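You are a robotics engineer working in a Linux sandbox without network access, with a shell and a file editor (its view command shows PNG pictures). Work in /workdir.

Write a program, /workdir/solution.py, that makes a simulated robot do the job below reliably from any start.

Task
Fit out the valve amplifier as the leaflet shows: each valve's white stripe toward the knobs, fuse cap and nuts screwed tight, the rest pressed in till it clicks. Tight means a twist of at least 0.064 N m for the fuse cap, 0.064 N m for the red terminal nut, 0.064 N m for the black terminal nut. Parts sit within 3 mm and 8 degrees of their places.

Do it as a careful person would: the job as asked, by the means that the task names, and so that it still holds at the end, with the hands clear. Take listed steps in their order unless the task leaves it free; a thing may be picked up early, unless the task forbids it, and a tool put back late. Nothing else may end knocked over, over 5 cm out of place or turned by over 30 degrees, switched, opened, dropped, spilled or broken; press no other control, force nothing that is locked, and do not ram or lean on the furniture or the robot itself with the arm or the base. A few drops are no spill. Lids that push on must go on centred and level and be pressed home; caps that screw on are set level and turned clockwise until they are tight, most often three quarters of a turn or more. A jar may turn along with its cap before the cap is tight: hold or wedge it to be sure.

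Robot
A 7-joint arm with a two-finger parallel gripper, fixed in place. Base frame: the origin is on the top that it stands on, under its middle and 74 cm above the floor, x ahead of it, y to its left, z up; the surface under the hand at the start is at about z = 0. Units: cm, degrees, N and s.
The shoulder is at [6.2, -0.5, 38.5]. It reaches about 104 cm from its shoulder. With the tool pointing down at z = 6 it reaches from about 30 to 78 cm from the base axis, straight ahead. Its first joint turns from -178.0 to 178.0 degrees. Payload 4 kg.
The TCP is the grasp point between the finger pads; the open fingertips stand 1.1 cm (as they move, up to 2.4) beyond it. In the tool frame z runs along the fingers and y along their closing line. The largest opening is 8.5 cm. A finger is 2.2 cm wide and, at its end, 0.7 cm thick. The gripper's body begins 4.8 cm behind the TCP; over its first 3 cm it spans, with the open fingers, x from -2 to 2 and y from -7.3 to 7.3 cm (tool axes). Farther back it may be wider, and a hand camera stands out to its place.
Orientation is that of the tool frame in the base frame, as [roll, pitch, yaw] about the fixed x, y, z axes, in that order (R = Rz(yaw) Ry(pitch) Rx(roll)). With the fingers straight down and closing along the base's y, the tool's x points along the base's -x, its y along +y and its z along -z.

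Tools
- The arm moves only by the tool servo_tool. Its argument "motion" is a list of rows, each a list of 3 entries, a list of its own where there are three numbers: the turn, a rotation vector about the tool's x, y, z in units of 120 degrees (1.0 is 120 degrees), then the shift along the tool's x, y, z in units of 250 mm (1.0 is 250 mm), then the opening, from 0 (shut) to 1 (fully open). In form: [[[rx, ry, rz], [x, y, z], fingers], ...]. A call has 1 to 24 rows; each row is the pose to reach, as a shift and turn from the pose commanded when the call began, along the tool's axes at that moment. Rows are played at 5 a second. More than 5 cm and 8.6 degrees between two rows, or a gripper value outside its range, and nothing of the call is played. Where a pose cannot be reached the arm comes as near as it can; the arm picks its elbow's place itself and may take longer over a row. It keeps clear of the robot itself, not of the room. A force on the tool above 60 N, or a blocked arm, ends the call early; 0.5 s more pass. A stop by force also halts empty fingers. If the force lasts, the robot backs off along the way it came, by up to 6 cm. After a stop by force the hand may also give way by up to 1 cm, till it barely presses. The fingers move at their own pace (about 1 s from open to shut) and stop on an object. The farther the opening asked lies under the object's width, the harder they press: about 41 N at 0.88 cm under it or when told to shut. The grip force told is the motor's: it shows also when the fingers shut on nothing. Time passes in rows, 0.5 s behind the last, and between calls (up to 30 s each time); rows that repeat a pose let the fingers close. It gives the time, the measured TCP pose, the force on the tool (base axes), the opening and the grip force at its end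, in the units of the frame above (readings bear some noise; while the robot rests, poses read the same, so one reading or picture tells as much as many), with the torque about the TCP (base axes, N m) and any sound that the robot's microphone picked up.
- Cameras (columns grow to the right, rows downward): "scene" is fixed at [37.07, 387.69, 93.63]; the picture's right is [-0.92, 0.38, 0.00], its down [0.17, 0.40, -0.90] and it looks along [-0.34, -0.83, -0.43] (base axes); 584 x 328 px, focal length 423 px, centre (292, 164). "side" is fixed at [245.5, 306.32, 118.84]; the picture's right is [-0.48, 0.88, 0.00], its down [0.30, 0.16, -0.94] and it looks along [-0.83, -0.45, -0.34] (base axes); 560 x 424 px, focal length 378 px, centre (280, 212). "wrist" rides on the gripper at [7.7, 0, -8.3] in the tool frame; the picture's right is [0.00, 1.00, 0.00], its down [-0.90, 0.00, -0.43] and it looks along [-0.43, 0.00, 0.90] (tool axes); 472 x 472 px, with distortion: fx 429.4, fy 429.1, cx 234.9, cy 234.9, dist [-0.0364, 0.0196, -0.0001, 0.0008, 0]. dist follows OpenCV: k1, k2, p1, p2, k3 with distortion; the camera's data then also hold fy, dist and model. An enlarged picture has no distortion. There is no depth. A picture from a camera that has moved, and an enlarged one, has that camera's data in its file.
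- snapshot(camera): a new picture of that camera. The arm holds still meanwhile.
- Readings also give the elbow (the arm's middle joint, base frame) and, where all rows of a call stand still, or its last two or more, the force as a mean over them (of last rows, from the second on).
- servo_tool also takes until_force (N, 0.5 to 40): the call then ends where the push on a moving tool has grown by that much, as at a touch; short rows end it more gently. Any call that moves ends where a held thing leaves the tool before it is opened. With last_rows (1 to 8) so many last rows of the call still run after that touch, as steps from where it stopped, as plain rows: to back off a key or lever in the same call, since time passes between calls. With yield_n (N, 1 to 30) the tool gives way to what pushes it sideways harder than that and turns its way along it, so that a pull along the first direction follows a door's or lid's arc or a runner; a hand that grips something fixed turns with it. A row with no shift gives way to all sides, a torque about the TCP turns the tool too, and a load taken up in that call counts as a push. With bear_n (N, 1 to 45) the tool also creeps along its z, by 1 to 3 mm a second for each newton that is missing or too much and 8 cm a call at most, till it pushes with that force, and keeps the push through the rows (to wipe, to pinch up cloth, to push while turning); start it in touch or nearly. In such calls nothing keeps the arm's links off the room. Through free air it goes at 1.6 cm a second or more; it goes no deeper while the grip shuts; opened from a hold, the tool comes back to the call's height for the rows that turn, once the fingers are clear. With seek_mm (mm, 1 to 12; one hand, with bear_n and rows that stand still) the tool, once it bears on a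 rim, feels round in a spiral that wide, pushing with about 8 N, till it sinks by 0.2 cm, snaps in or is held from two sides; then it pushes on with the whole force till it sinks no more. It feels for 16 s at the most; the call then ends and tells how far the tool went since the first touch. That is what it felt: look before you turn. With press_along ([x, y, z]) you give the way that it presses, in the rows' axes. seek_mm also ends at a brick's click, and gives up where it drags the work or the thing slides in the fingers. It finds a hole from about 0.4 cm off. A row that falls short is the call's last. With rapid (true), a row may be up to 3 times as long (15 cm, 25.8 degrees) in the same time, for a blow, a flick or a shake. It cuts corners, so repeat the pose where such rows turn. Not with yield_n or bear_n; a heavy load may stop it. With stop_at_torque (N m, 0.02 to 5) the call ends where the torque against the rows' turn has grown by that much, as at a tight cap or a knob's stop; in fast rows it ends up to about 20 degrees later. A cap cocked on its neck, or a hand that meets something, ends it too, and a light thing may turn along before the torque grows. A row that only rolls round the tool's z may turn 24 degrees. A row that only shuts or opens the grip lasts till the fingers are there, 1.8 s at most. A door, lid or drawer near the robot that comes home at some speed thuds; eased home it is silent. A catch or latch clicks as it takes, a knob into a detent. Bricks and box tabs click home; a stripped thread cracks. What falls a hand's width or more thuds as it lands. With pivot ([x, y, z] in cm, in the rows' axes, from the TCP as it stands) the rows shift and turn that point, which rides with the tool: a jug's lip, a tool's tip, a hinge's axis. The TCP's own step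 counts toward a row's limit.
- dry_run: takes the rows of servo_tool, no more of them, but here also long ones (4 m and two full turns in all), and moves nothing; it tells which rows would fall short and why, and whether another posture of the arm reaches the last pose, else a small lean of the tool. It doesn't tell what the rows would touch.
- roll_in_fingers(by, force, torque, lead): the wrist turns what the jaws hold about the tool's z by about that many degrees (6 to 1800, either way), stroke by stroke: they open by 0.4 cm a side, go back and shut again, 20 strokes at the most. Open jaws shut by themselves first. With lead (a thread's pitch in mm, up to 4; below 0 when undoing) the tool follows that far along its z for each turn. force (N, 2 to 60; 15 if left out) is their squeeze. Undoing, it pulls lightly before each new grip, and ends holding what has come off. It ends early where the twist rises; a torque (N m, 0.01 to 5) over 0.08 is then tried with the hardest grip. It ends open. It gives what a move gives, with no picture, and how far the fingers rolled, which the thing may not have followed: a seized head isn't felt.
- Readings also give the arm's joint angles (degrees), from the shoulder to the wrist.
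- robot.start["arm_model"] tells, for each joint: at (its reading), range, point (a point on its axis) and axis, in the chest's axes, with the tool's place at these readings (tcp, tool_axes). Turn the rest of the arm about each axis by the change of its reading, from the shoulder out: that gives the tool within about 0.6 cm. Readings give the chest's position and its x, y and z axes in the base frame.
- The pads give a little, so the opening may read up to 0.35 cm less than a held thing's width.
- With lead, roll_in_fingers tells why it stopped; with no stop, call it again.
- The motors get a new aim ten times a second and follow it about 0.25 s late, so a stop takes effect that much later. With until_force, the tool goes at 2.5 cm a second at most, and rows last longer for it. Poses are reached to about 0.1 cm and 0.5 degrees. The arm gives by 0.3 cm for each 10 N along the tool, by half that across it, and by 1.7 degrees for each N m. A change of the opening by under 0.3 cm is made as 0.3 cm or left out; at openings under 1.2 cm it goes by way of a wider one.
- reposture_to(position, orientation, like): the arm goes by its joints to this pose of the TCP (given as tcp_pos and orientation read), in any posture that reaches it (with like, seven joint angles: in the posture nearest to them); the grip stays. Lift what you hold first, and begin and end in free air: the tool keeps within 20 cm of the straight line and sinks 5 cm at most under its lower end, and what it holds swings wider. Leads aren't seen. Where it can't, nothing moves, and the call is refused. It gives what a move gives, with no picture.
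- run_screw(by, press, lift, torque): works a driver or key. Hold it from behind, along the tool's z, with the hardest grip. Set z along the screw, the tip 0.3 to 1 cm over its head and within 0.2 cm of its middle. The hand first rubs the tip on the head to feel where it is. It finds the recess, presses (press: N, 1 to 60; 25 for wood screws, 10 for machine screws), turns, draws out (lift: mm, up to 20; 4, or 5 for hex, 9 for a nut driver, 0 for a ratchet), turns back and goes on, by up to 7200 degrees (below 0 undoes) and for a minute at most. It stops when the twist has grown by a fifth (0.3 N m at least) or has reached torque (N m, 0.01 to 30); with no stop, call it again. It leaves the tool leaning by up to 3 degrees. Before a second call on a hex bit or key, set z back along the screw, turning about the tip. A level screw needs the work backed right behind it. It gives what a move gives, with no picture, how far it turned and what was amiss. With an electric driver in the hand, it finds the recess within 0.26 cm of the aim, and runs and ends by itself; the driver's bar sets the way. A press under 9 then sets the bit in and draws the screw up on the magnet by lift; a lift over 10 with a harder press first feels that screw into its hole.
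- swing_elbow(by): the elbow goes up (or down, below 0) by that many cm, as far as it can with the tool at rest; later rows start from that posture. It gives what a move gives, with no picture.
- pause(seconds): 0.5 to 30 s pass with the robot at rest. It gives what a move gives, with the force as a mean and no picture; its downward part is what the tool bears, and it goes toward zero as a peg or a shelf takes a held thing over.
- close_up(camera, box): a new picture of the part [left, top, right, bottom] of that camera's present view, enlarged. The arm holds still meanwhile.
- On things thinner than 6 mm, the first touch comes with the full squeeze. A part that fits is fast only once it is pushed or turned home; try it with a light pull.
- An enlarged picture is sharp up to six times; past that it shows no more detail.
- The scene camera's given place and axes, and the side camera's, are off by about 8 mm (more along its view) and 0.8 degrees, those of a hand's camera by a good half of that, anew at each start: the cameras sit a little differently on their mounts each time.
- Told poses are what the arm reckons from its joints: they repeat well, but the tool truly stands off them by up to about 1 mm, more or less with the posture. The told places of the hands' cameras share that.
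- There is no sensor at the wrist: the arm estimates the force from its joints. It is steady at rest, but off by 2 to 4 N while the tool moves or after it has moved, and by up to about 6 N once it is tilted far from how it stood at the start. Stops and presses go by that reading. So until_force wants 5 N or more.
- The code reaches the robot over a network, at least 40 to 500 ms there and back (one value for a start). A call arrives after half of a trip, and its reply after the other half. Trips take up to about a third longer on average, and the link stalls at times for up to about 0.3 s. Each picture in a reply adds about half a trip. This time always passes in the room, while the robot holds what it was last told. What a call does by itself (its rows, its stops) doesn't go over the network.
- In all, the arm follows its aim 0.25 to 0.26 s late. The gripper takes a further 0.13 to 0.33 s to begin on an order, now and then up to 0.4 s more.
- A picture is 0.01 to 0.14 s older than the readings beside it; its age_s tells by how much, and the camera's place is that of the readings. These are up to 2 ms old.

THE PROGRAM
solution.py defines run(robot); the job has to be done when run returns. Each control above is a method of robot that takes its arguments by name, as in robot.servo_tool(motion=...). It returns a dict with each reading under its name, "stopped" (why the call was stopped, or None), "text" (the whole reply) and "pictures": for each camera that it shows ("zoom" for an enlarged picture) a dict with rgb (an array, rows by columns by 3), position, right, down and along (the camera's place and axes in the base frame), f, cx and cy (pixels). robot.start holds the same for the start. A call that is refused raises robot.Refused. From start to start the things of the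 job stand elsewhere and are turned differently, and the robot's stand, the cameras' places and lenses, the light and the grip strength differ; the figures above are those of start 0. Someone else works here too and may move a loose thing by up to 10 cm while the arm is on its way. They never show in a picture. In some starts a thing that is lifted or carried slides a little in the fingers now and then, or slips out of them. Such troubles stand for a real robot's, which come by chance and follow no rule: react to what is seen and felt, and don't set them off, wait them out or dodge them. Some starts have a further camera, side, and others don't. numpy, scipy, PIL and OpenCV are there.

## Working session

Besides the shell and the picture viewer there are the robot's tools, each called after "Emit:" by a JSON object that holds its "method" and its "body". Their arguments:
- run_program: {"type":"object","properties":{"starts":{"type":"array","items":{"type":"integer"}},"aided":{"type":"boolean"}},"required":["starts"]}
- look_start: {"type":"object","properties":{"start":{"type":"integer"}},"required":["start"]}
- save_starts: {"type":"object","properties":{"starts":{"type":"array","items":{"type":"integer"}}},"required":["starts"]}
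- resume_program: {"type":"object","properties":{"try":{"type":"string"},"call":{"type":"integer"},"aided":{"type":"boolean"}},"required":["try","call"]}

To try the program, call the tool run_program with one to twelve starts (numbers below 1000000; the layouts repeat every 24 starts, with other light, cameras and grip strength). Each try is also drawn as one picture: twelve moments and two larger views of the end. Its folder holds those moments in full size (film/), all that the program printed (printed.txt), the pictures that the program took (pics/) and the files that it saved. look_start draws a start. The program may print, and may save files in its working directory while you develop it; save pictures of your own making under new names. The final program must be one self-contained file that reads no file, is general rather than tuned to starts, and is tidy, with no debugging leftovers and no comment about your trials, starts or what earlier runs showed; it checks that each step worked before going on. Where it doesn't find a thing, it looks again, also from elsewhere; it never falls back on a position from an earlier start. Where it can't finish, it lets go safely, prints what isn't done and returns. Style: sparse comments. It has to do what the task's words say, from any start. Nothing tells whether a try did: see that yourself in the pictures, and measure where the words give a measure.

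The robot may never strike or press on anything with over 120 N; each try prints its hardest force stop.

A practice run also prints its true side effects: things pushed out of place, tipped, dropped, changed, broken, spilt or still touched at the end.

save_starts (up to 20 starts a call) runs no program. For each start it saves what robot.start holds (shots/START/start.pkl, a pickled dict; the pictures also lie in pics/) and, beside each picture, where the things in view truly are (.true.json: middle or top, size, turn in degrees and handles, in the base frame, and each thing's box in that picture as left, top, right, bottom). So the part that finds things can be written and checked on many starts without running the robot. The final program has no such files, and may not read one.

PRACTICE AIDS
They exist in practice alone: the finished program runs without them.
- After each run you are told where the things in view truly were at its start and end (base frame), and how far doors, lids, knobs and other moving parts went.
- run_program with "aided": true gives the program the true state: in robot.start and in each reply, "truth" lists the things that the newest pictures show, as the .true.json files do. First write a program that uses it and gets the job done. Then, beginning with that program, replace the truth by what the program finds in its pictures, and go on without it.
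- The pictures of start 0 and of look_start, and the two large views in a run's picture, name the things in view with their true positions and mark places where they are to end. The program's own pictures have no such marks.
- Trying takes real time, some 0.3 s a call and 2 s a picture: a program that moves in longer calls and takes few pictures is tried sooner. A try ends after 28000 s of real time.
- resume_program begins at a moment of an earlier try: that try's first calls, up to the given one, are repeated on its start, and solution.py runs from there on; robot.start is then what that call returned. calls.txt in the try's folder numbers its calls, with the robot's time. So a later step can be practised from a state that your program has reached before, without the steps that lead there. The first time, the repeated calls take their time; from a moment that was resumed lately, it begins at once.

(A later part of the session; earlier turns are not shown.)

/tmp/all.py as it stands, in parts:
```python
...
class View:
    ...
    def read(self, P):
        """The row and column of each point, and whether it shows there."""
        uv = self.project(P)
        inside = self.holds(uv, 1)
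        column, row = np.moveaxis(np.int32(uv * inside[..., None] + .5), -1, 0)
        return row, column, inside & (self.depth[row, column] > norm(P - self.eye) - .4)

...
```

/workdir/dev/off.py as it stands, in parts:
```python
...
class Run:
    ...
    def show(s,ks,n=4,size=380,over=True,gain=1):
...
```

```bash
cd /workdir && cat src/80_job.py dev/dbg.py dev/off.py dev/ed.py dev/build.sh
```

```text
# ---------------------------------------------------------------- the job

def get_to_know(drive):
    world = drive.world
    drive.line(raised(drive.tool, max(0, 40 - drive.tool[2, 3])))
    amp, view = find_amplifier(drive)
    world.furnish(amp)
    views = [view]
    calibrate(drive, views)
    world.furnish(world.amp.pose)
    bench = survey(drive)
    for reach in (.6, .3):
        fit_mount(drive, views + bench, reach)
    world.furnish(world.amp.pose)
    views = views[:3] + bench
    world.wood = wood_shade(views, world)
    for view in views:
        view.shut_out([STAND, world.amp])
        view.weigh(world.wood)
    find_fixtures(world, views)
    rate(world, views)
    find_holder(world, views)
    rescan(world, views, np.zeros(3), 200)
    world.explored = True
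    # A tall part that has been overlooked could be knocked over.
    if Counter(kind for kind, _ in STEPS if kind.height > 4) - Counter(p.kind for p in world.parts):
        look_everywhere(drive)
    world.bare = world.clutter.gap > .8


def look_everywhere(drive):
    world, views = drive.world, survey(drive)
    rate(world, views)
    find_holder(world, views)
    rescan(world, views, np.zeros(3), 200)


def look_round(drive, place):
    drive.aim(place * [1, 1, 0], 40, *from_above())
    rescan(drive.world, [drive.picture()], place, 16)


def find_fallen(drive):
    """Looks for a part that has slipped out: where that happened, and everywhere if it isn't there."""
    world = drive.world
    (kind, place), world.fallen = world.fallen, None
    before = [p for p in world.parts if p.kind is kind]
    with suppress(Trouble):
        look_round(drive, place)
    if kind is FUSE:
        expect_fuse(world)
    if sum(p.kind is kind for p in world.parts) <= len(before):
        look_everywhere(drive)
    for part in world.parts:
        part.score += part.kind is kind and all(norm(part.middle - p.middle) > 2 for p in before)


def search(drive, kind):
    """Looks all over the bench and under the robot's plate, twice. After each look it yields the round's number."""
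    for rounds in (1, 2):
        look_everywhere(drive)
        yield rounds
        for nook in NOOKS if kind in drive.world.tumbled else ():
            with suppress(Trouble):
                look_at(drive, nook)
            yield rounds
        drive.world.tumble(kind)


def fetch(drive, kind):
    """A loose part of that kind, measured closely. Looks round where it was and then everywhere, if need be."""
    world, vain, looks, surveys = drive.world, list(drive.world.vain), search(drive, kind), 0

    def misses(part, radius):
        return sum(norm(part.middle - place) < radius for place in vain)

    def promise(part):
        return part.score + 2 * (part.kind is kind) + .5 * bool(misses(part, 14)) - 3 * misses(part, 2.5)

    for _ in range(28):
        guess = max((p for p in world.parts if not p.seat and misses(p, 2.5) < 2 + surveys
                     and (p.kind is kind or p.kind is LOOKALIKES.get(kind) and not p.checked)), key=promise, default=None)
        if not guess:
            if not (surveys := next(looks, 0)):
                break
        elif not (part := examine(drive, guess, kind)):
            vain.append(guess.middle)
            look_round(drive, guess.middle)
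        elif part.kind is kind:
            return part
    raise Missing(f"no {kind.name} is in sight")


def make_room(drive, part):
    """Puts one of the part's neighbours aside."""
    gaps = {p: part.distance(apply(p.pose, p.kind.hull), 9).min() for p in drive.world.parts if p is not part and not p.seat}
    for guess in sorted(gaps, key=gaps.get)[:3]:
        if gaps[guess] < 7 and (other := examine(drive, guess, guess.kind)) and (way := detour(drive, other)):
            take(drive, other, way)
            return set_down(drive, way)
    raise Trouble(f"no way to grip the {part.kind.name}")


def advance(drive, kind, place, tries):
    """Takes a part to its seat, or nearer to it."""
    world = drive.world
    part = next((p for p in world.parts if p.kind is kind and p.seat == place), None) or fetch(drive, kind)
    if part.seat and not kind.thread:
        return make_fast(drive, part)
    seat = Part(kind, world.amp.pose @ frame((*place, kind.home)))
    seat.seat = place

    def direct(limit):
        return plan(drive, part, [seat], limit + 4 * tries) if part.keyed or not kind.keyed else None

    limit = np.inf if part.seat or kind is FUSE else 20 if part.tilt < 10 else 7
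    way = direct(limit) or detour(drive, part, tries) or direct(np.inf)
    awkward = not way or sum(norm(part.middle - place) < 2 for place in world.vain) > 1
    if awkward and (part.lying or kind.height < 3 or not kind.round) and not part.seat and (out := way_out(drive, part)):
        world.vain = []
        return draw_out(drive, part, *out)
    if not way:
        return make_room(drive, part)
    take(drive, part, way)
    (fit if way.goal is seat else set_down)(drive, way)


def recover(drive):
    """Gets the hand empty and into free air."""
    world, part = drive.world, drive.held
    if part and not part.seat:
        with suppress(Trouble):
            drive.rise(CLEAR + 5)
            has_slid(drive)
            spots = open_spots(world, None)
            upright = [Part(part.kind, frame(spot)) for spot in spots]
            if way := replan(drive, upright) or replan(drive, lying_at(world, part, spots)):
                set_down(drive, way)
        if drive.held:
            with suppress(Trouble):
                lower(drive, down_by(drive, drive.lowest() + .5), 6)
    with suppress(Trouble):
        if drive.held:
            let_go(drive, min(part.width + .8, OPEN))
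        elif drive.opening > drive.asked + .2:
            drive.grip(min(drive.opening + 1.2, OPEN))
        drive.rise(CLEAR + 2)


def steps_left(world):
    return [(kind, place) for kind, place in STEPS if not any(p.kind is kind and p.seat == place and p.fast for p in world.parts)]


def work(drive):
    tries = 0
    while (steps := steps_left(drive.world)) and tries < 12:
        try:
            if drive.world.fallen:
                find_fallen(drive)
            advance(drive, *steps[0], tries)
        except Missing:
            raise
        except Trouble as trouble:
            note_trouble(drive, trouble)
            drive.whim += 1
            if drive.whim > 1:
                drive.world.tumble(steps[0][0])
            recover(drive)
            if isinstance(trouble, Shifted):
                follow_amplifier(drive)
        tries += 1
        if steps_left(drive.world) != steps:
            tries, drive.whim, drive.world.vain = 0, 0, []


def run(robot):
    drive = Driver(robot, World())
    try:
        get_to_know(drive)
        work(drive)
    except Trouble as trouble:
        print(f"Stopped: {trouble}.")
    recover(drive)
    with suppress(Trouble):
        drive.rise(CLEAR + 12)
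        if drive.world.explored:
            drive.aim(drive.world.at(0, -3, DECK), 46, *from_above())
    if steps := steps_left(drive.world):
        print("Not done:", ", ".join(kind.name for kind, _ in steps))
import pickle as _pk, time as _tm, traceback as _tb
KINDS=list(dict.fromkeys(k for k,_ in STEPS))
np.set_printoptions(precision=2,suppress=True,linewidth=200)
_S=dict(shots=[],t0=_tm.time(),log=None,drive=None,calls=0,truth=[],depth=0)
def L(*a):
    if _S['log'] is None: _S['log']=open('log.txt','w')
    print('[%d c%d p%d]'%(_tm.time()-_S['t0'],_S['calls'],len(_S['shots'])),*[round(float(x),2) if isinstance(x,(float,np.floating)) else x for x in a],file=_S['log'],flush=True)
class _R:
    def __init__(s,r): s.r=r; s.Refused=r.Refused; s.start=r.start
    def __getattr__(s,n):
        f=getattr(s.r,n)
        def g(**k):
            try: r=f(**k)
            except s.Refused as e: 
                d=_S['drive']
                if n!='reposture_to': L('REFUSED',n,str(e)[:200])
                elif np.abs(d.q-k['like']).max()<15:
                    T=d.arm.forward(np.array([k['like']]))[0][0]; D=inv(d.tool)@T
                    t=s.r.dry_run(motion=[[(rotvec(D[:3,:3])/120).tolist(),(D[:3,3]/25).tolist(),min(1,d.asked/OPEN)]])['text']
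                    L('REFUSED',d.q.round(),np.round(k['like']),d.tool[:3,3].round(),np.round(k['position']),T[:3,2],t[:30].replace('\n',' '),str(e)[:200])
                raise
            _S['calls']+=1; d=_S['drive']
            if n=='close_up':
                p=dict(r['pictures']['zoom']); p['rgb']=cv2.imencode('.jpg',p['rgb'],[1,97])[1]
                _S['shots'].append(dict(pic=p,told=d.told,tool=d.tool,opening=d.opening,q=d.q,truth=r.get('truth'),held=d.held and (d.held.kind.name,d.held.grasp),parts=[(q.kind.name,q.pose,q.seat) for q in d.world.parts],call=_S['calls']))
                _S['truth']=r.get('truth') or []
            else:
                ex=[l[:150] for l in r['text'].split('\n') if l.split(':')[0] not in('time_s','tcp_pos','orientation','contact_force','ft_torque','opening','grip_force','joint angles','elbow','chest position','chest axes') and not l.startswith(('joints allow','mean','stops so far','hardest press'))]
                hp=[l for l in r['text'].split('\n') if 'hardest' in l]
                if hp!=_S.get('hp') and hp: _S['hp']=hp; L('  HP',*[h[:120] for h in hp])
                if n=='dry_run': 'every row is in' in r['text'] or L('   dry_run',r['text'][:120].replace('\n',' '))
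                elif ex or (set(k)-{'motion','position','orientation','like'} and r['stopped']): L('    ',n,{a:b for a,b in k.items() if a in('until_force','bear_n')},r['tcp_pos'],'F',r['contact_force'],'w',r['opening'],*ex)
            return r
        return g
def _tr(part):
    T=[t for t in _S['truth'] if t['name']==part.kind.name]
    if T:
        t=min(T,key=lambda t:norm(part.middle-t['centre'])); return 'err',part.middle-t['centre'],'tilt',round(part.tilt,1),t['tilt'],'yaw',round(heading(part.pose[:3,0]),1),t['yaw']
    return (part.middle,round(part.tilt,1))
def _wrap(name,after):
    f=globals()[name]
    def g(*a,**k):
        r=f(*a,**k); after(r,*a,**k); return r
    globals()[name]=g
def _pl(p,*a,**k):
    if p: L(' plan %.1f'%p.cost,'goal',p.goal.pose[:3,3],round(p.goal.tilt),'hold',p.hold.tool[:3,3],'lean %d/%d'%(angle(p.taking.tool[:3,2],-EZ),angle(p.leaving.tool[:3,2],-EZ)),'open',p.taking.opening-p.hold.width,p.leaving.opening-p.hold.width)
_wrap('plan',_pl)
_wrap('examine',lambda r,d,g,k:L('EXAMINE',k.name,g.middle,*(('score',r.score,*_tr(r),r.keyed) if r else ['NONE'])))
_wrap('refit',lambda r,w,p,v,s,l,t:L('   refit',p.kind.name,s,'share',r,*_tr(p)))
_wrap('stripe_angle',lambda r,p,v:L('   stripe',r and np.array(r)))
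_wrap('take',lambda r,d,p,pl:L(' took w',d.opening,pl.hold.width))
_wrap('sight_amplifier',lambda r,d:L('  amp shift',apply(r@inv(d.world.amp.pose),d.held.middle*[1,1,0])-d.held.middle*[1,1,0]))
_wrap('feel_in',lambda r,d,k,h,s:L('  felt in',d.tool[:3,3]-h[:3,3],'F',d.force,d.heard))
_wrap('way_out',lambda r,d,p:L(' way_out',r and (round(angle(r[0][:3,2],-EZ)),r[1].round(1))))
_wrap('look_everywhere',lambda r,d:L('SURVEY'))
_wrap('replan',lambda r,d,g:L(' replan',r and r.cost))
_wrap('free_turn',lambda r,*a:L('  free turn',np.array(r)))
_wrap('get_to_know',lambda r,d:L('KNOWN',d.mount,d.offsets,[round((s.centre-s.extent)[k],1) for k,s in enumerate(d.world.walls.solids[:2])],[(p.kind.name,p.middle.round().tolist(),round(p.tilt),round(float(p.score),2)) for p in d.world.parts]))
def note_slip(x,best,still):
    p=_S['drive'].held; L('  inhand SLID' if best>max(still+.06,.15+.1*norm(x)) else '  inhand',x*[1,15,1],best,still,len(p.imprint.points),*_tr(p))
def note_mouth(p,d,u): L('  mouth',p.kind.name,np.array(d),u)
def note_turn(d,t,s,a,h): L('   turned',t,d.tool[2,3],s and round(a),'h',h)
def note_press(d): L('   press',d.held and d.held.kind.name,d.tool[2,3],d.force[2],d.heard)
def note_push(d,p,pushed,e): L('  PUSHED',p.kind.name,pushed,d.heard,'excess',e)
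def note_home(d,c,h): L('  athome',d.held.kind.name,c,d.tool[2,3]-h[2,3])
def note_fit(d,p,done):
    d.picture(p.middle,p.kind.height+6); g=Part(p.kind,d.world.amp.pose@frame((*p.seat,p.kind.home))); L('FITTED',p.kind.name,done,'dz',p.pose[2,3]-g.pose[2,3],*_tr(g))
def note_trouble(d,t): L('TROUBLE',str(t)[:200])
import os as _os,glob as _gl,io as _io,zlib as _zl
class _P(_pk.Pickler):
    def persistent_id(s,o):
        if isinstance(o,Kind): return ('K',o.name)
        if isinstance(o,_R): return ('R',)
        if type(o) in (Part,Body,World,Clutter,Round,Block,Arm,View,Driver,Imprint) : return None
        if isinstance(o,type) and o.__name__ in globals() and globals()[o.__name__] is o: return ('T',o.__name__)
class _U(_pk.Unpickler):
    def persistent_load(s,p): return [k for k in KINDS if k.name==p[1]][0] if p[0]=='K' else _S['R'] if p[0]=='R' else globals()[p[1]]
class _Late(BaseException): pass
_adv=advance
def advance(d,kind,place,tries):
    if _tm.time()-_S['t0']>globals().get('LIMIT',9000): raise _Late()
    b=_io.BytesIO(); _P(b).dump(d); open('ck%04d'%_S['calls'],'wb').write(_zl.compress(b.getvalue(),1)); L('STEP',kind.name,place)
    return _adv(d,kind,place,tries)
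_run=run; _D=Driver.__init__
def _init(s,robot,world):
    if globals().get('RESUME'):
        r,c=RESUME; d=_U(_io.BytesIO(_zl.decompress(open(_gl.glob('/workdir/runs/%s/ck%04d'%(r,c))[0],'rb').read()))).load()
        s.__dict__.update(d.__dict__)
        if not hasattr(s,'offsets'): s.offsets=np.zeros(7); s.told_camera=s.camera; s.camera=s.camera@twist(s.mount); s.first.pose=np.eye(4); s.world.leaflet.solids=LEAFLET
        s.note(robot.start); _S['calls']=c
        for p in s.world.parts: p.solids=p.kind.solids
        s.world.__dict__.setdefault('bench',s.world.fixed(s.world.cells+.3*EZ)>.3)
        for a,b in World().__dict__.items(): s.world.__dict__.setdefault(a,b)
        globals()['get_to_know']=lambda d:None
    else: _D(s,robot,world)
    _S['drive']=s
Driver.__init__=_init
def run(robot):
    _S['R']=_R(robot)
    try: _run(_S['R'])
    except (Exception,_Late): L(_tb.format_exc()); print(_tb.format_exc()[-60:])
    finally:
        d=_S['drive']; L('END'); _pk.dump(dict(shots=_S['shots'],mount=d.mount,offsets=d.offsets,camera=d.told_camera,amp=d.world.amp and d.world.amp.pose,wood=d.world.wood,leaflet=d.world.leaflet and d.world.leaflet.pose,holder=d.world.holder and d.world.holder.pose,start={k:v for k,v in robot.start.items() if k!='pictures'}),open('data.pkl','wb'))
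_rows=Driver.rows
def _rows2(s,poses,**o):
    q=s.q[None]
    for T in s.arm.forward(q)[0]@inv(s.tool)@np.array(poses): q,_=s.arm.follow(q,T)
    r=_rows(s,poses,**o)
    if not r:
        e=norm(np.diff(s.arm.forward(np.vstack([q,s.q]))[1][:,3],axis=0))[0]; room=s.arm_room(s.q[None])[0]
        if e>1.5 or room<1: L('    stray',__import__('sys')._getframe(1).f_code.co_name,len(poses),e,'room',room)
    return r
Driver.rows=_rows2
import glob,pickle,sys,time,os
for f in sorted(glob.glob('/workdir/src/*.py')): exec(compile(open(f).read(),f,'exec'))
np.set_printoptions(precision=2,suppress=True,linewidth=170)
RUN={int(d.split('start')[1]):d for d in glob.glob('/workdir/runs/018_*')+glob.glob('/workdir/runs/019_*')+glob.glob('/workdir/runs/020_*')}
def load(n,cal=True):
    d=pickle.load(open(RUN[n]+'/data.pkl','rb')); m=np.zeros(6)
    if cal: d['amp'],m=pickle.load(open('/workdir/dev/cal.pkl','rb'))[n]
    d['mount']=m
    T=[]
    for t in d['truth']:
        if not any(u['name']==t['name'] and norm(np.subtract(u['centre'],t['centre']))<1 for u in T): T.append(t)
    d['truth']=T
    return d
def sheet(ims,n,f='/workdir/pics/t.png'):
    ims=[np.ascontiguousarray(np.clip(i,0,255).astype('u1')) for i in ims]
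    while len(ims)%n: ims.append(0*ims[0])
    cv2.imwrite(f,np.vstack([np.hstack(ims[i:i+n]) for i in range(0,len(ims),n)])[...,::-1])
KINDS=list(dict.fromkeys(k for k,_ in STEPS)); K={k.name:k for k in KINDS}
class Run:
    def __init__(s,r):
        s.dir=glob.glob('/workdir/runs/%s*'%r)[0]; s.d=pickle.load(open(s.dir+'/data.pkl','rb')); s.shots=s.d['shots']; x=s.shots[0]; p=x['pic']
        s.d.setdefault('camera',inv(x['tool'])@frame(p['position'],Rotation.from_matrix(np.array([p['right'],p['down'],p['along']]).T).as_matrix()))
        s.arm=Arm(s.d['start'])
    def view(s,k):
        x=s.shots[k]; p=dict(x['pic']); p['rgb']=cv2.imdecode(p['rgb'],1)
        class D: told=x.get('told',x['tool']); q=x['q']; opening=x['opening']; tool=s.arm.corrected(told,q[None],s.d.get('offsets',0))[0]; camera=s.d['camera']@twist(s.d['mount'])
        return View(p,D)
    def world(s,k):
        d=s.d; w=World(); w.furnish(d['amp']); w.fence(43.3,38.3); w.wood=d['wood']; w.leaflet.pose=d['leaflet']; w.explored=True
        w.holder=None if d['holder'] is None else Body(HOLDER,d['holder'])
        for a,T,seat in s.shots[k]['parts']:
            w.parts.append(Part(K[a],T)); w.parts[-1].seat=seat
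        return w
    def drive(s,k):
        class R: start=dict(s.d['start'],pictures=pickle.load(open('/workdir/shots/0/start.pkl','rb'))['pictures'])
        d=Driver(R,s.world(k)); d.q,d.tool,d.opening=s.shots[k]['q'],s.shots[k]['tool'],s.shots[k]['opening']; d.told=s.shots[k].get('told',d.tool); d.told_camera=s.d['camera']; d.adjust(s.d['mount'],s.d.get('offsets',np.zeros(7)),[]); return d
    def show(s,ks,n=4,size=380,over=True,gain=1):
        ims=[]
        for k in ks:
            v=s.view(k); im=np.ascontiguousarray(cv2.resize(np.float32(v.rgb)*gain,(size,size))); x=s.shots[k]
            if over:
                for a,T in [(a,T) for a,T,_ in x['parts']]+([(x['held'][0],x['tool']@x['held'][1])] if x['held'] else []):
                    for p in outline(v,K[a].solids,T,[],.5)[1]: cv2.circle(im,tuple(np.int32(p*size/v.rgb.shape[0])),1,(255,255,0),-1)
            cv2.putText(im,str(k),(4,16),0,.55,(0,255,0),2); ims.append(im)
        sheet(ims,n)
import io,zlib
def ck(run,call=None):
    f=sorted(glob.glob('/workdir/runs/%s/ck*'%run)); f=f[-1] if call is None else [x for x in f if int(x[-4:])<=call][-1]
    class U(pickle.Unpickler):
        def persistent_load(s,p): return K[p[1]] if p[0]=='K' else None if p[0]=='R' else globals()[p[1]]
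    d=U(io.BytesIO(zlib.decompress(open(f,'rb').read()))).load()
    for p in d.world.parts: p.solids=p.kind.solids
    d.world.__dict__.setdefault('bench',d.world.fixed(d.world.cells+.3*EZ)>.3)
    for a,b in World().__dict__.items(): d.world.__dict__.setdefault(a,b)
    return d
def note_slip(*a): note_slip.last=a
def note_mouth(p,d,u): print("  mouth",np.array(d),u)
def sub(f,a,b):
    f='/workdir/'+(f if '/' in f else 'src/'+f); s=open(f).read(); assert s.count(a)==1,(f,s.count(a),a[:60]); open(f,'w').write(s.replace(a,b))
def fn(f,start,end,new):
    f='/workdir/'+(f if '/' in f else 'src/'+f); s=open(f).read(); assert s.count(start)==1,(f,s.count(start),start); i=s.index(start); j=s.index(end,i+len(start)) if end else len(s); open(f,'w').write(s[:i]+new+s[j:])
#!/bin/bash
# usage: dev/build.sh [extra files]
cd /workdir; cat src/*.py "$@" > /tmp/all.py
python3 - "$@" <<'P'
import glob,sys
parts=[open(f).read().strip('\n') for f in sorted(glob.glob('/workdir/src/*.py'))+sys.argv[1:]]
open('/workdir/solution.py','w').write('\n\n\n'.join(parts)+'\n')
P
python3 -m py_compile solution.py; rm -rf __pycache__
```

```bash
cd /workdir && awk -F'[c ]' '$3>=345 && $3<=440' runs/045_start512008/log.txt | grep -v turned | cut -c1-210 | head -60
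```

```text
[641 c353 p68]  took w 0.63 0.6
[652 c362 p69]   inhand SLID [  0.74 -16.95   2.07] 0.41 0.24 383 [29.8   2.71 11.3 ] 0.3
[654 c363 p69]  replan 1.72
[662 c369 p70]   inhand SLID [0.02 0.6  0.17] 0.57 0.47 383 [29.89  2.73 11.43] 0.3
[664 c370 p71]   amp shift [0.01 0.02 0.  ]
[668 c374 p71]   felt in [ 0.01 -0.03  0.09] F [ 0.6 -2.8  7.5] 
[668 c374 p71]   athome fuse False 0.09
[671 c377 p72]    refit fuse 0.2 share 0.98 [29.84  2.73  7.42] 0.0
[671 c378 p73] FITTED fuse True dz 0.0 [29.83  2.71  7.4 ] 0.0
[671 c378 p73] STEP fuse cap (-14, -6.8)
[683 c386 p75]    refit fuse cap 0.5 share 1.0 [  9.11 -37.93   1.21] 0.0
[683 c386 p75]    refit fuse cap 0.15 share 1.0 [  9.1  -37.93   1.19] 0.0
[683 c386 p75]    refit black terminal nut 0.5 share 0.36 [  9.25 -37.81   1.6 ] 0.0
[683 c386 p75] EXAMINE fuse cap [  9.05 -38.03   1.15] score 1.02 [  9.1  -37.93   1.19] 0.0 False
[684 c386 p75]  plan 1.6 goal [29.83  2.71  7.15] 0 hold [0.31 0.   3.05] lean 10/10 open 2.2 2.2
[692 c390 p76]    refit fuse cap 0.2 share 0.99 [  9.13 -37.98   1.17] 0.0
[699 c399 p77]  took w 2.11 2.2
[718 c407 p78]   inhand [-0.06  0.15  0.11] 0.35 0.35 500 [29.87  2.69 12.17] 0.3
[719 c408 p79]   amp shift [ 0.04 -0.01 -0.01]
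[720 c410 p79]   free turn [68 84]
[730 c415 p79]      servo_tool {'until_force': 7} [29.81, 3.08, 10.6] F [0.5, -0.2, 3.4] w 2.11 stopped in row 6: the force on the tool changed by as much as was asked; the commanded pose now lies on the row's 
[730 c415 p79]   felt in [-0.05  0.05  0.44] F [ 0.5 -0.2  3.4] 
[738 c417 p79]      servo_tool {} [30.24, 2.55, 10.54] F [-0.1, -0.6, 0.0] w 2.11 stopped in row 15: the torque grew by the amount asked; the commanded pose is now the measured one
[752 c423 p79]      servo_tool {} [30.11, 2.9, 10.52] F [-2.3, -0.4, -0.1] w 2.11 stopped in row 8: the torque grew by the amount asked; the commanded pose is now the measured one
[772 c429 p79]      servo_tool {} [30.18, 2.77, 10.45] F [-1.9, -1.1, 0.9] w 2.11 stopped in row 12: the torque grew by the amount asked; the commanded pose is now the measured one
[791 c435 p79]      servo_tool {} [30.18, 2.87, 10.32] F [-1.8, 0.5, -0.6] w 2.15 stopped in row 9: the torque grew by the amount asked; the commanded pose is now the measured one
```

```bash
cd /workdir && awk -F'[c ]' '$3>=415 && $3<=500' runs/045_start512008/log.txt | cut -c1-130 | head -50; export OMP_NUM_THREADS=1; python3 -c "
exec(open('dev/off.py').read())
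r=Run('045_start512008'); r.show([68,70,71,72,77,78,79,len(r.shots)-1],4,400,over=False)
"; ls runs/045_start512008 | grep -v ck; ls runs/045_start512008/film
```

```text
[730 c415 p79]      servo_tool {'until_force': 7} [29.81, 3.08, 10.6] F [0.5, -0.2, 3.4] w 2.11 stopped in row 6: the force on the
[730 c415 p79]   felt in [-0.05  0.05  0.44] F [ 0.5 -0.2  3.4] 
[738 c417 p79]      servo_tool {} [30.24, 2.55, 10.54] F [-0.1, -0.6, 0.0] w 2.11 stopped in row 15: the torque grew by the amount
[738 c417 p79]    turned 152 10.55 114 h 0.37
[752 c423 p79]      servo_tool {} [30.11, 2.9, 10.52] F [-2.3, -0.4, -0.1] w 2.11 stopped in row 8: the torque grew by the amount 
[752 c423 p79]    turned 304 10.53 58 h 0.31
[772 c429 p79]      servo_tool {} [30.18, 2.77, 10.45] F [-1.9, -1.1, 0.9] w 2.11 stopped in row 12: the torque grew by the amount
[772 c429 p79]    turned 456 10.46 85 h 0.25
[791 c435 p79]      servo_tool {} [30.18, 2.87, 10.32] F [-1.8, 0.5, -0.6] w 2.15 stopped in row 9: the torque grew by the amount 
[791 c435 p79]    turned 608 10.33 67 h 0.18
[807 c441 p79]      servo_tool {} [30.12, 2.96, 10.38] F [-3.1, 0.5, 1.0] w 2.15 stopped in row 7: the torque grew by the amount a
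[807 c441 p79]    turned 760 10.39 49 h 0.12
[824 c447 p79]      servo_tool {} [30.03, 3.02, 10.31] F [-3.1, 0.7, 0.4] w 2.15 stopped in row 5: the torque grew by the amount a
[824 c447 p79]    turned 912 10.32 34 h 0.06
[849 c453 p79]    turned 1064 10.14 False h 0.0
[859 c458 p79]      servo_tool {} [29.97, 3.0, 10.1] F [-1.2, -0.8, -1.4] w 2.15 stopped in row 4: the torque grew by the amount a
[859 c458 p79]    turned 1216 10.11 25 h 0.0
[872 c464 p79]      servo_tool {} [29.81, 3.08, 10.21] F [-1.2, 2.1, -0.8] w 2.15 stopped in row 2: the torque grew by the amount 
[872 c464 p79]    turned 1368 10.22 1 h 0.0
[887 c470 p79]      servo_tool {} [29.81, 3.07, 10.23] F [-1.5, 1.0, 0.7] w 2.11 stopped in row 2: the torque grew by the amount a
[887 c470 p79]    turned 1520 10.24 2 h 0.0
[901 c476 p79]      servo_tool {} [29.81, 3.05, 10.2] F [-1.7, 1.5, -0.2] w 2.15 stopped in row 2: the torque grew by the amount a
[901 c476 p79]    turned 1672 10.21 1 h 0.0
[916 c482 p79]      servo_tool {} [29.81, 3.03, 10.22] F [-3.3, 0.0, -0.6] w 2.15 stopped in row 2: the torque grew by the amount 
[916 c482 p79]    turned 1824 10.23 1 h 0.0
[927 c488 p80] FITTED fuse cap True dz 0.0 [29.83  2.71  8.3 ] 0.0
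[928 c488 p80] STEP red terminal nut (9, -6.8)
[936 c494 p82]    refit red terminal nut 0.5 share 0.99 [ 17.08 -35.26   0.94] 0.0
[936 c494 p82]    refit red terminal nut 0.15 share 1.0 [ 17.07 -35.27   0.9 ] 0.0
[936 c494 p82] EXAMINE red terminal nut [ 17.12 -35.23   0.85] score 1.03 [ 17.07 -35.27   0.9 ] 0.0 False
[960 c494 p82]  plan 5.8 goal [ 13.58 -13.56   6.23] 0 hold [1.11 0.   2.94] lean 24/24 open 2.2 2.2
[977 c498 p83]    refit red terminal nut 0.2 share 1.0 [ 17.12 -35.28   0.9 ] 0.0
calls.txt
data.pkl
film
film.png
log.txt
pics
printed.txt
solution.py
00_0s.png
01_81s.png
02_221s.png
03_356s.png
04_548s.png
05_835s.png
06_1279s.png
07_1574s.png
08_1939s.png
09_2393s.png
10_3263s.png
11_3686s.png
```

View /workdir/pics/t.png

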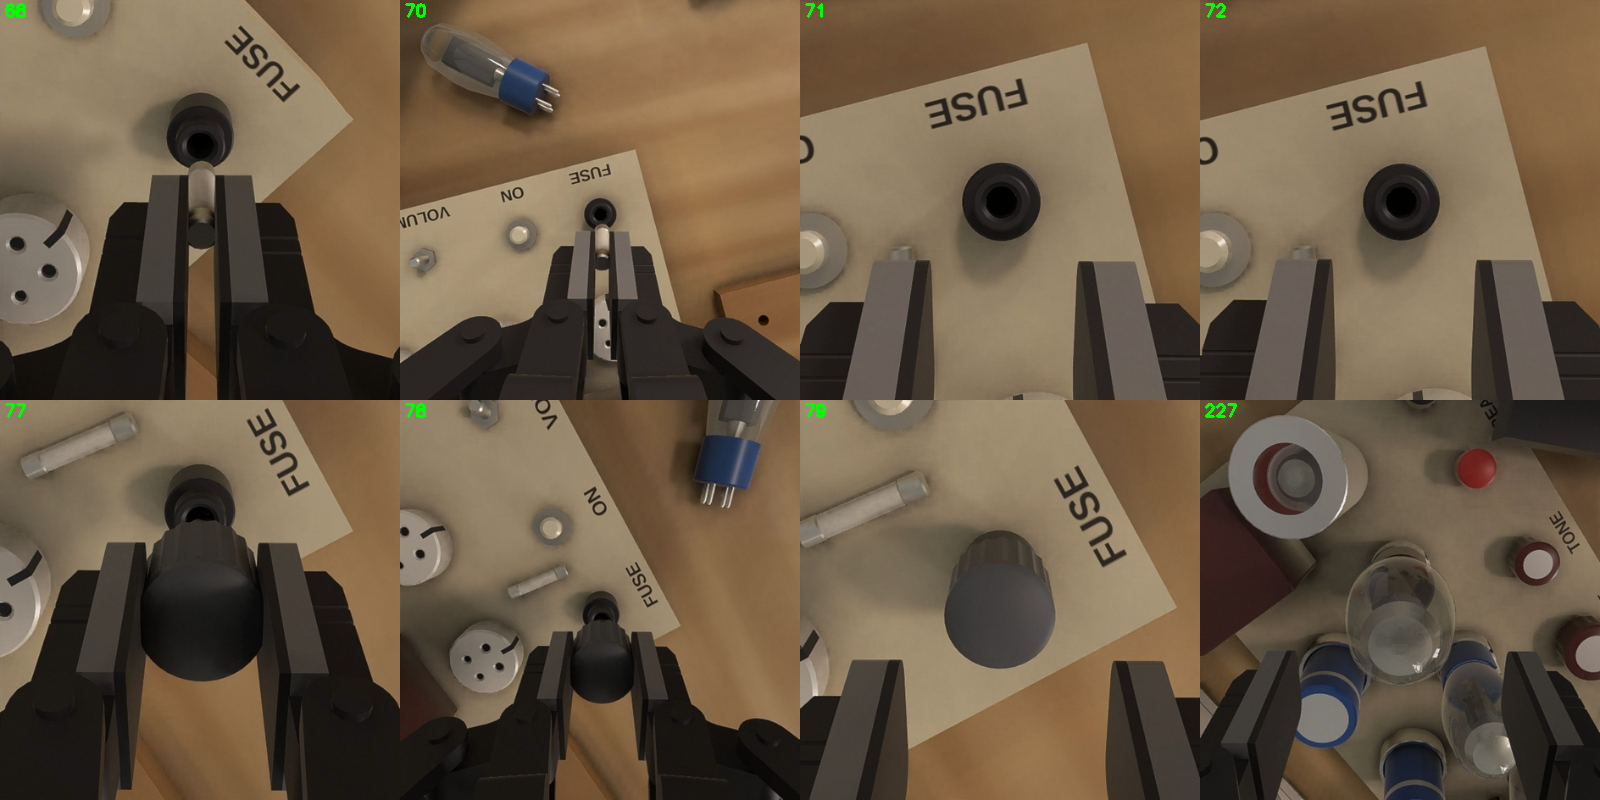

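```bash
cd /workdir && export OMP_NUM_THREADS=1; awk -F'[c ]' '$3>=325 && $3<=378' runs/045_start512008/log.txt | cut -c1-170; python3 -c "
exec(open('dev/off.py').read())
r=Run('045_start512008'); r.show([66,67,68,69,66,67,68,69],4,400,over=False)
import cv2
a=cv2.imread('pics/t.png')[:400]
r.show([66,67,68,69],4,400,over=True)
b=cv2.imread('pics/t.png')
cv2.imwrite('pics/t.png',np.vstack([a,b]))
"
```

```text
[611 c325 p63]    press capacitor 10.41 21.8 
[613 c326 p63]    press capacitor 10.4 29.2 
[614 c327 p63]      servo_tool {} [26.31, -19.21, 10.29] F [-1.5, -1.4, 34.3] w 3.37 heard: snap
[614 c327 p63]    press capacitor 10.3 34.3 snap
[615 c328 p63]   athome capacitor True -0.08
[618 c331 p64] FITTED capacitor True dz 0.0 [ 26.31 -19.21   8.71] 0.0
[618 c331 p64] STEP fuse (-14, -6.8)
[625 c338 p66]    refit fuse 0.5 share 0.92 [43.58  1.94  1.6 ] 0.0
[625 c338 p66]    refit fuse 0.15 share 0.93 [43.58  1.94  1.6 ] 0.0
[625 c338 p66] EXAMINE fuse [43.56  1.95  1.6 ] score 1 [43.58  1.94  1.6 ] 0.0 False
[627 c338 p66]  plan 2.6 goal [29.83  2.71  5.8 ] 0 hold [0.36 0.   4.78] lean 10/10 open 2.2 2.2
[635 c344 p67]    refit fuse 0.2 share 0.97 [43.54  2.    1.6 ] 0.0
[641 c353 p68]  took w 0.63 0.6
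[652 c362 p69]   inhand SLID [  0.74 -16.95   2.07] 0.41 0.24 383 [29.8   2.71 11.3 ] 0.3
[654 c363 p69]  replan 1.72
[662 c369 p70]   inhand SLID [0.02 0.6  0.17] 0.57 0.47 383 [29.89  2.73 11.43] 0.3
[664 c370 p71]   amp shift [0.01 0.02 0.  ]
[668 c374 p71]   felt in [ 0.01 -0.03  0.09] F [ 0.6 -2.8  7.5] 
[668 c374 p71]   athome fuse False 0.09
[671 c377 p72]    refit fuse 0.2 share 0.98 [29.84  2.73  7.42] 0.0
[671 c378 p73] FITTED fuse True dz 0.0 [29.83  2.71  7.4 ] 0.0
[671 c378 p73] STEP fuse cap (-14, -6.8)
```

View /workdir/pics/t.png

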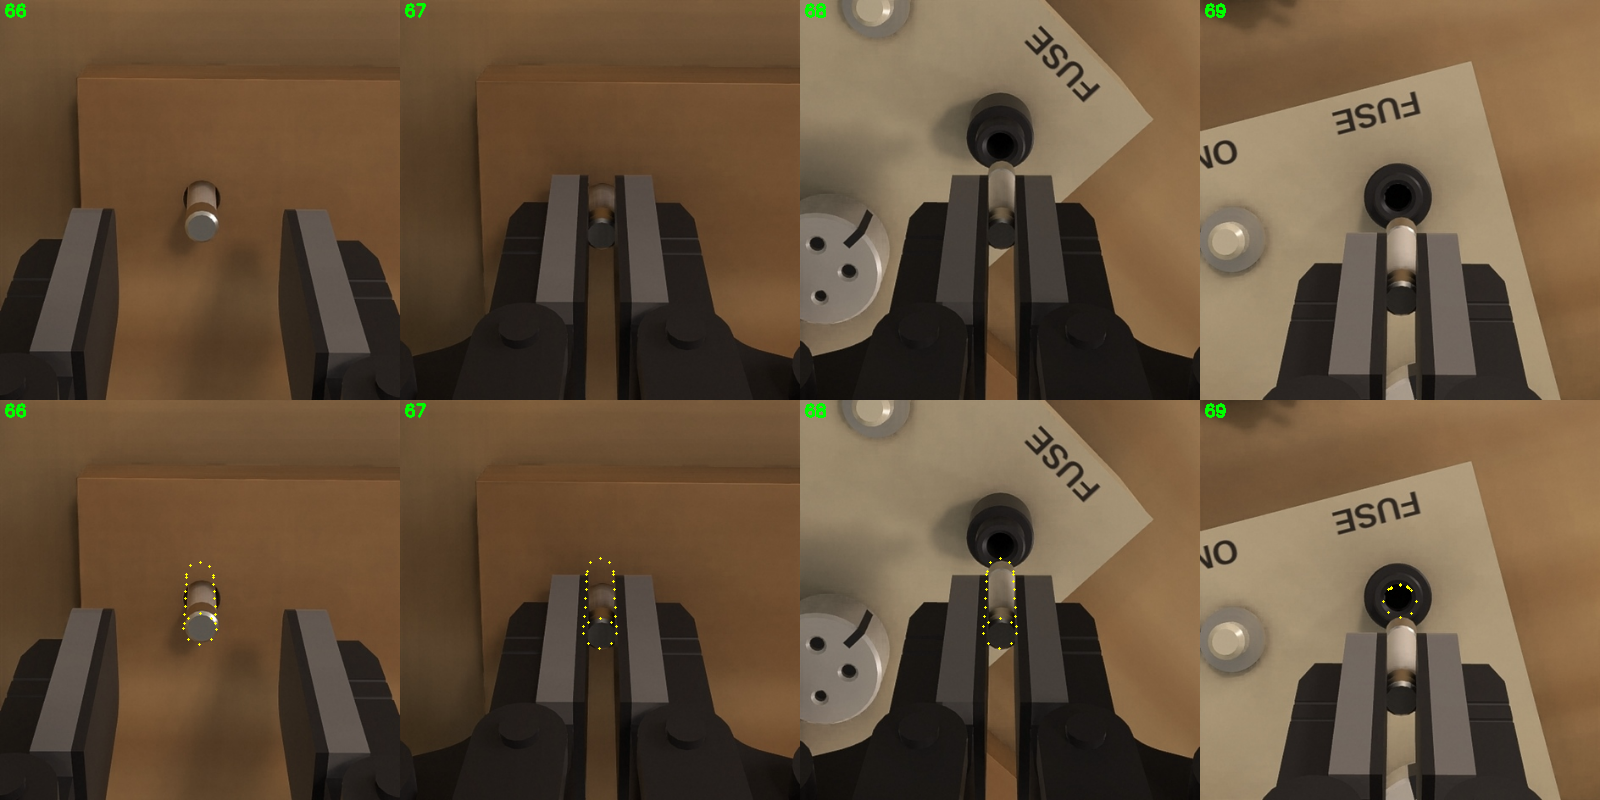

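```bash
cd /workdir; grep -n "STEP large valve" runs/045_start20/log.txt | head -20 | cut -c1-80; tail -150 runs/045_start20/log.txt | grep -v "refit\|stripe\|servo_tool" | cut -c1-190 | tail -50
```

```text
518:[2722 c1551 p197] STEP large valve (-6.6, -0.4)
527:[2789 c1599 p202] STEP large valve (-6.6, -0.4)
548:[2855 c1650 p213] STEP large valve (-6.6, -0.4)
571:[2931 c1706 p221] STEP large valve (6.6, -0.4)
582:[2993 c1747 p226] STEP large valve (6.6, -0.4)
603:[3065 c1800 p237] STEP large valve (6.6, -0.4)
624:[3134 c1851 p248] STEP large valve (6.6, -0.4)
645:[3208 c1899 p259] STEP large valve (6.6, -0.4)
666:[3273 c1948 p270] STEP large valve (6.6, -0.4)
687:[3340 c1994 p281] STEP large valve (6.6, -0.4)
708:[3409 c2044 p292] STEP large valve (6.6, -0.4)
729:[3482 c2090 p303] STEP large valve (6.6, -0.4)
750:[3553 c2137 p314] STEP large valve (6.6, -0.4)
771:[3620 c2185 p325] STEP large valve (6.6, -0.4)
792:[3687 c2234 p336] STEP large valve (6.6, -0.4)
[3266 c1942 p270]   inhand [0.01 0.   0.  ] 0.53 0.53 671 [ 42.99 -15.92   8.78] 0.1
[3273 c1948 p270] STEP large valve (6.6, -0.4)
[3307 c1968 p278] EXAMINE large valve [ 43.04 -15.96   5.82] score 1.04 [ 43.01 -16.05   5.83] 0.0 False
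[3307 c1968 p278]  plan 0.7 goal [ 51.03 -17.94  -0.  ] 0 hold [-0.    0.    8.24] lean 0/0 open 2.2 2.2
[3318 c1979 p280]  took w 4.35 4.44
[3332 c1988 p281]   inhand [0.01 0.   0.  ] 0.53 0.53 668 [ 51.06 -17.95   8.76] 0.1
[3340 c1994 p281] STEP large valve (6.6, -0.4)
[3372 c2016 p289] EXAMINE large valve [ 50.98 -17.86   5.83] score 1.1 [ 51.1  -17.81   5.82] 0.0 False
[3373 c2016 p289]  plan 0.9 goal [ 43.03 -15.94  -0.  ] 0 hold [-0.    0.    8.24] lean 0/0 open 2.2 2.2
[3388 c2031 p291]  took w 4.44 4.44
[3401 c2038 p292]   inhand [ 0.   -0.3  -0.02] 0.59 0.58 690 [ 43.11 -16.01   8.86] 0.3
[3409 c2044 p292] STEP large valve (6.6, -0.4)
[3445 c2064 p300] EXAMINE large valve [ 43.08 -15.98   5.82] score 1.07 [ 42.94 -16.1    5.83] 0.0 False
[3446 c2064 p300]  plan 0.7 goal [ 51.03 -17.94  -0.  ] 0 hold [-0.    0.    8.24] lean 0/0 open 2.2 2.2
[3460 c2077 p302]  took w 4.35 4.44
[3475 c2086 p303]   inhand [ 0.01 -0.22 -0.03] 0.55 0.55 660 [ 50.97 -17.94   8.86] 0.3
[3482 c2090 p303] STEP large valve (6.6, -0.4)
[3518 c2112 p311] EXAMINE large valve [ 51.04 -17.91   5.84] score 1.09 [ 51.12 -17.94   5.84] 0.0 False
[3518 c2112 p311]  plan 0.9 goal [ 43.03 -15.94  -0.  ] 0 hold [-0.    0.    8.24] lean 0/0 open 2.2 2.2
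[3534 c2126 p313]  took w 4.48 4.44
[3547 c2133 p314]   inhand [ 0.01 -0.07 -0.01] 0.57 0.57 654 [ 43.02 -15.94   8.73] 0.1
[3553 c2137 p314] STEP large valve (6.6, -0.4)
[3588 c2157 p322] EXAMINE large valve [ 43.02 -15.94   5.81] score 1.07 [ 42.92 -16.02   5.83] 0.0 False
[3588 c2157 p322]  plan 0.7 goal [ 51.03 -17.94  -0.  ] 0 hold [-0.    0.    8.24] lean 0/0 open 2.2 2.2
[3600 c2170 p324]  took w 4.35 4.44
[3613 c2179 p325]   inhand [ 0.02  0.   -0.01] 0.58 0.58 686 [ 50.97 -17.95   8.77] 0.4
[3620 c2185 p325] STEP large valve (6.6, -0.4)
[3652 c2207 p333] EXAMINE large valve [ 51.08 -17.98   5.85] score 1.1 [ 51.22 -17.98   5.82] 0.0 False
[3653 c2207 p333]  plan 0.9 goal [ 43.03 -15.94  -0.  ] 0 hold [-0.    0.    8.24] lean 0/0 open 2.2 2.2
[3668 c2222 p335]  took w 4.4 4.44
[3681 c2229 p336]   inhand [ 0.01 -0.07 -0.01] 0.54 0.53 652 [ 43.05 -15.92   8.76] 0.2
[3687 c2234 p336] STEP large valve (6.6, -0.4)
[3721 c2254 p344] EXAMINE large valve [ 43.   -15.94   5.83] score 1.06 [ 42.98 -16.04   5.83] 0.0 False
[3722 c2254 p344]  plan 0.7 goal [ 51.03 -17.94  -0.  ] 0 hold [-0.    0.    8.24] lean 0/0 open 2.2 2.2
[3734 c2265 p346]  took w 4.33 4.44
[3747 c2274 p347]   inhand [ 0.   -0.07 -0.  ] 0.56 0.56 676 [ 51.04 -17.99   8.76] 0.2
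[3758 c2283 p347] END
```

```bash
cd /workdir && export OMP_NUM_THREADS=1; sed -n 527,602p runs/045_start20/log.txt | grep "stripe\|EXAM" | cut -c1-130; python3 -c "
exec(open('dev/off.py').read())
r=Run('045_start20'); r.show(list(range(227,234))+list(range(238,245))+[204,205,206,207],6,270,over=False)
"
```

```text
[2797 c1604 p204]    stripe None
[2801 c1607 p205]    stripe None
[2806 c1611 p206]    stripe None
[2814 c1616 p207]    stripe None
[2818 c1620 p208]    stripe None
[2820 c1622 p209]    stripe None
[2823 c1624 p210] EXAMINE large valve [ 42.95 -15.92   5.76] score 1.06 [ 42.94 -16.03   5.83] 0.0 False
[2865 c1657 p215]    stripe [95.61 61.15]
[2867 c1659 p216]    stripe [-4.   23.54]
[2867 c1659 p216] EXAMINE large valve [ 51.03 -17.96   5.83] score 1.09 [ 51.1  -17.95   5.83] 0.0 True
[2939 c1711 p223] EXAMINE large valve [52.42 61.11  2.13] score 1.0 [52.75 60.77  2.05] 85.8 False
[3001 c1752 p228]    stripe None
[3006 c1755 p229]    stripe None
[3011 c1759 p230]    stripe None
[3021 c1764 p231]    stripe None
[3026 c1768 p232]    stripe None
[3028 c1770 p233]    stripe None
[3031 c1772 p234] EXAMINE large valve [ 43.07 -15.98   5.8 ] score 1.06 [ 42.92 -16.12   5.82] 0.0 False
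```

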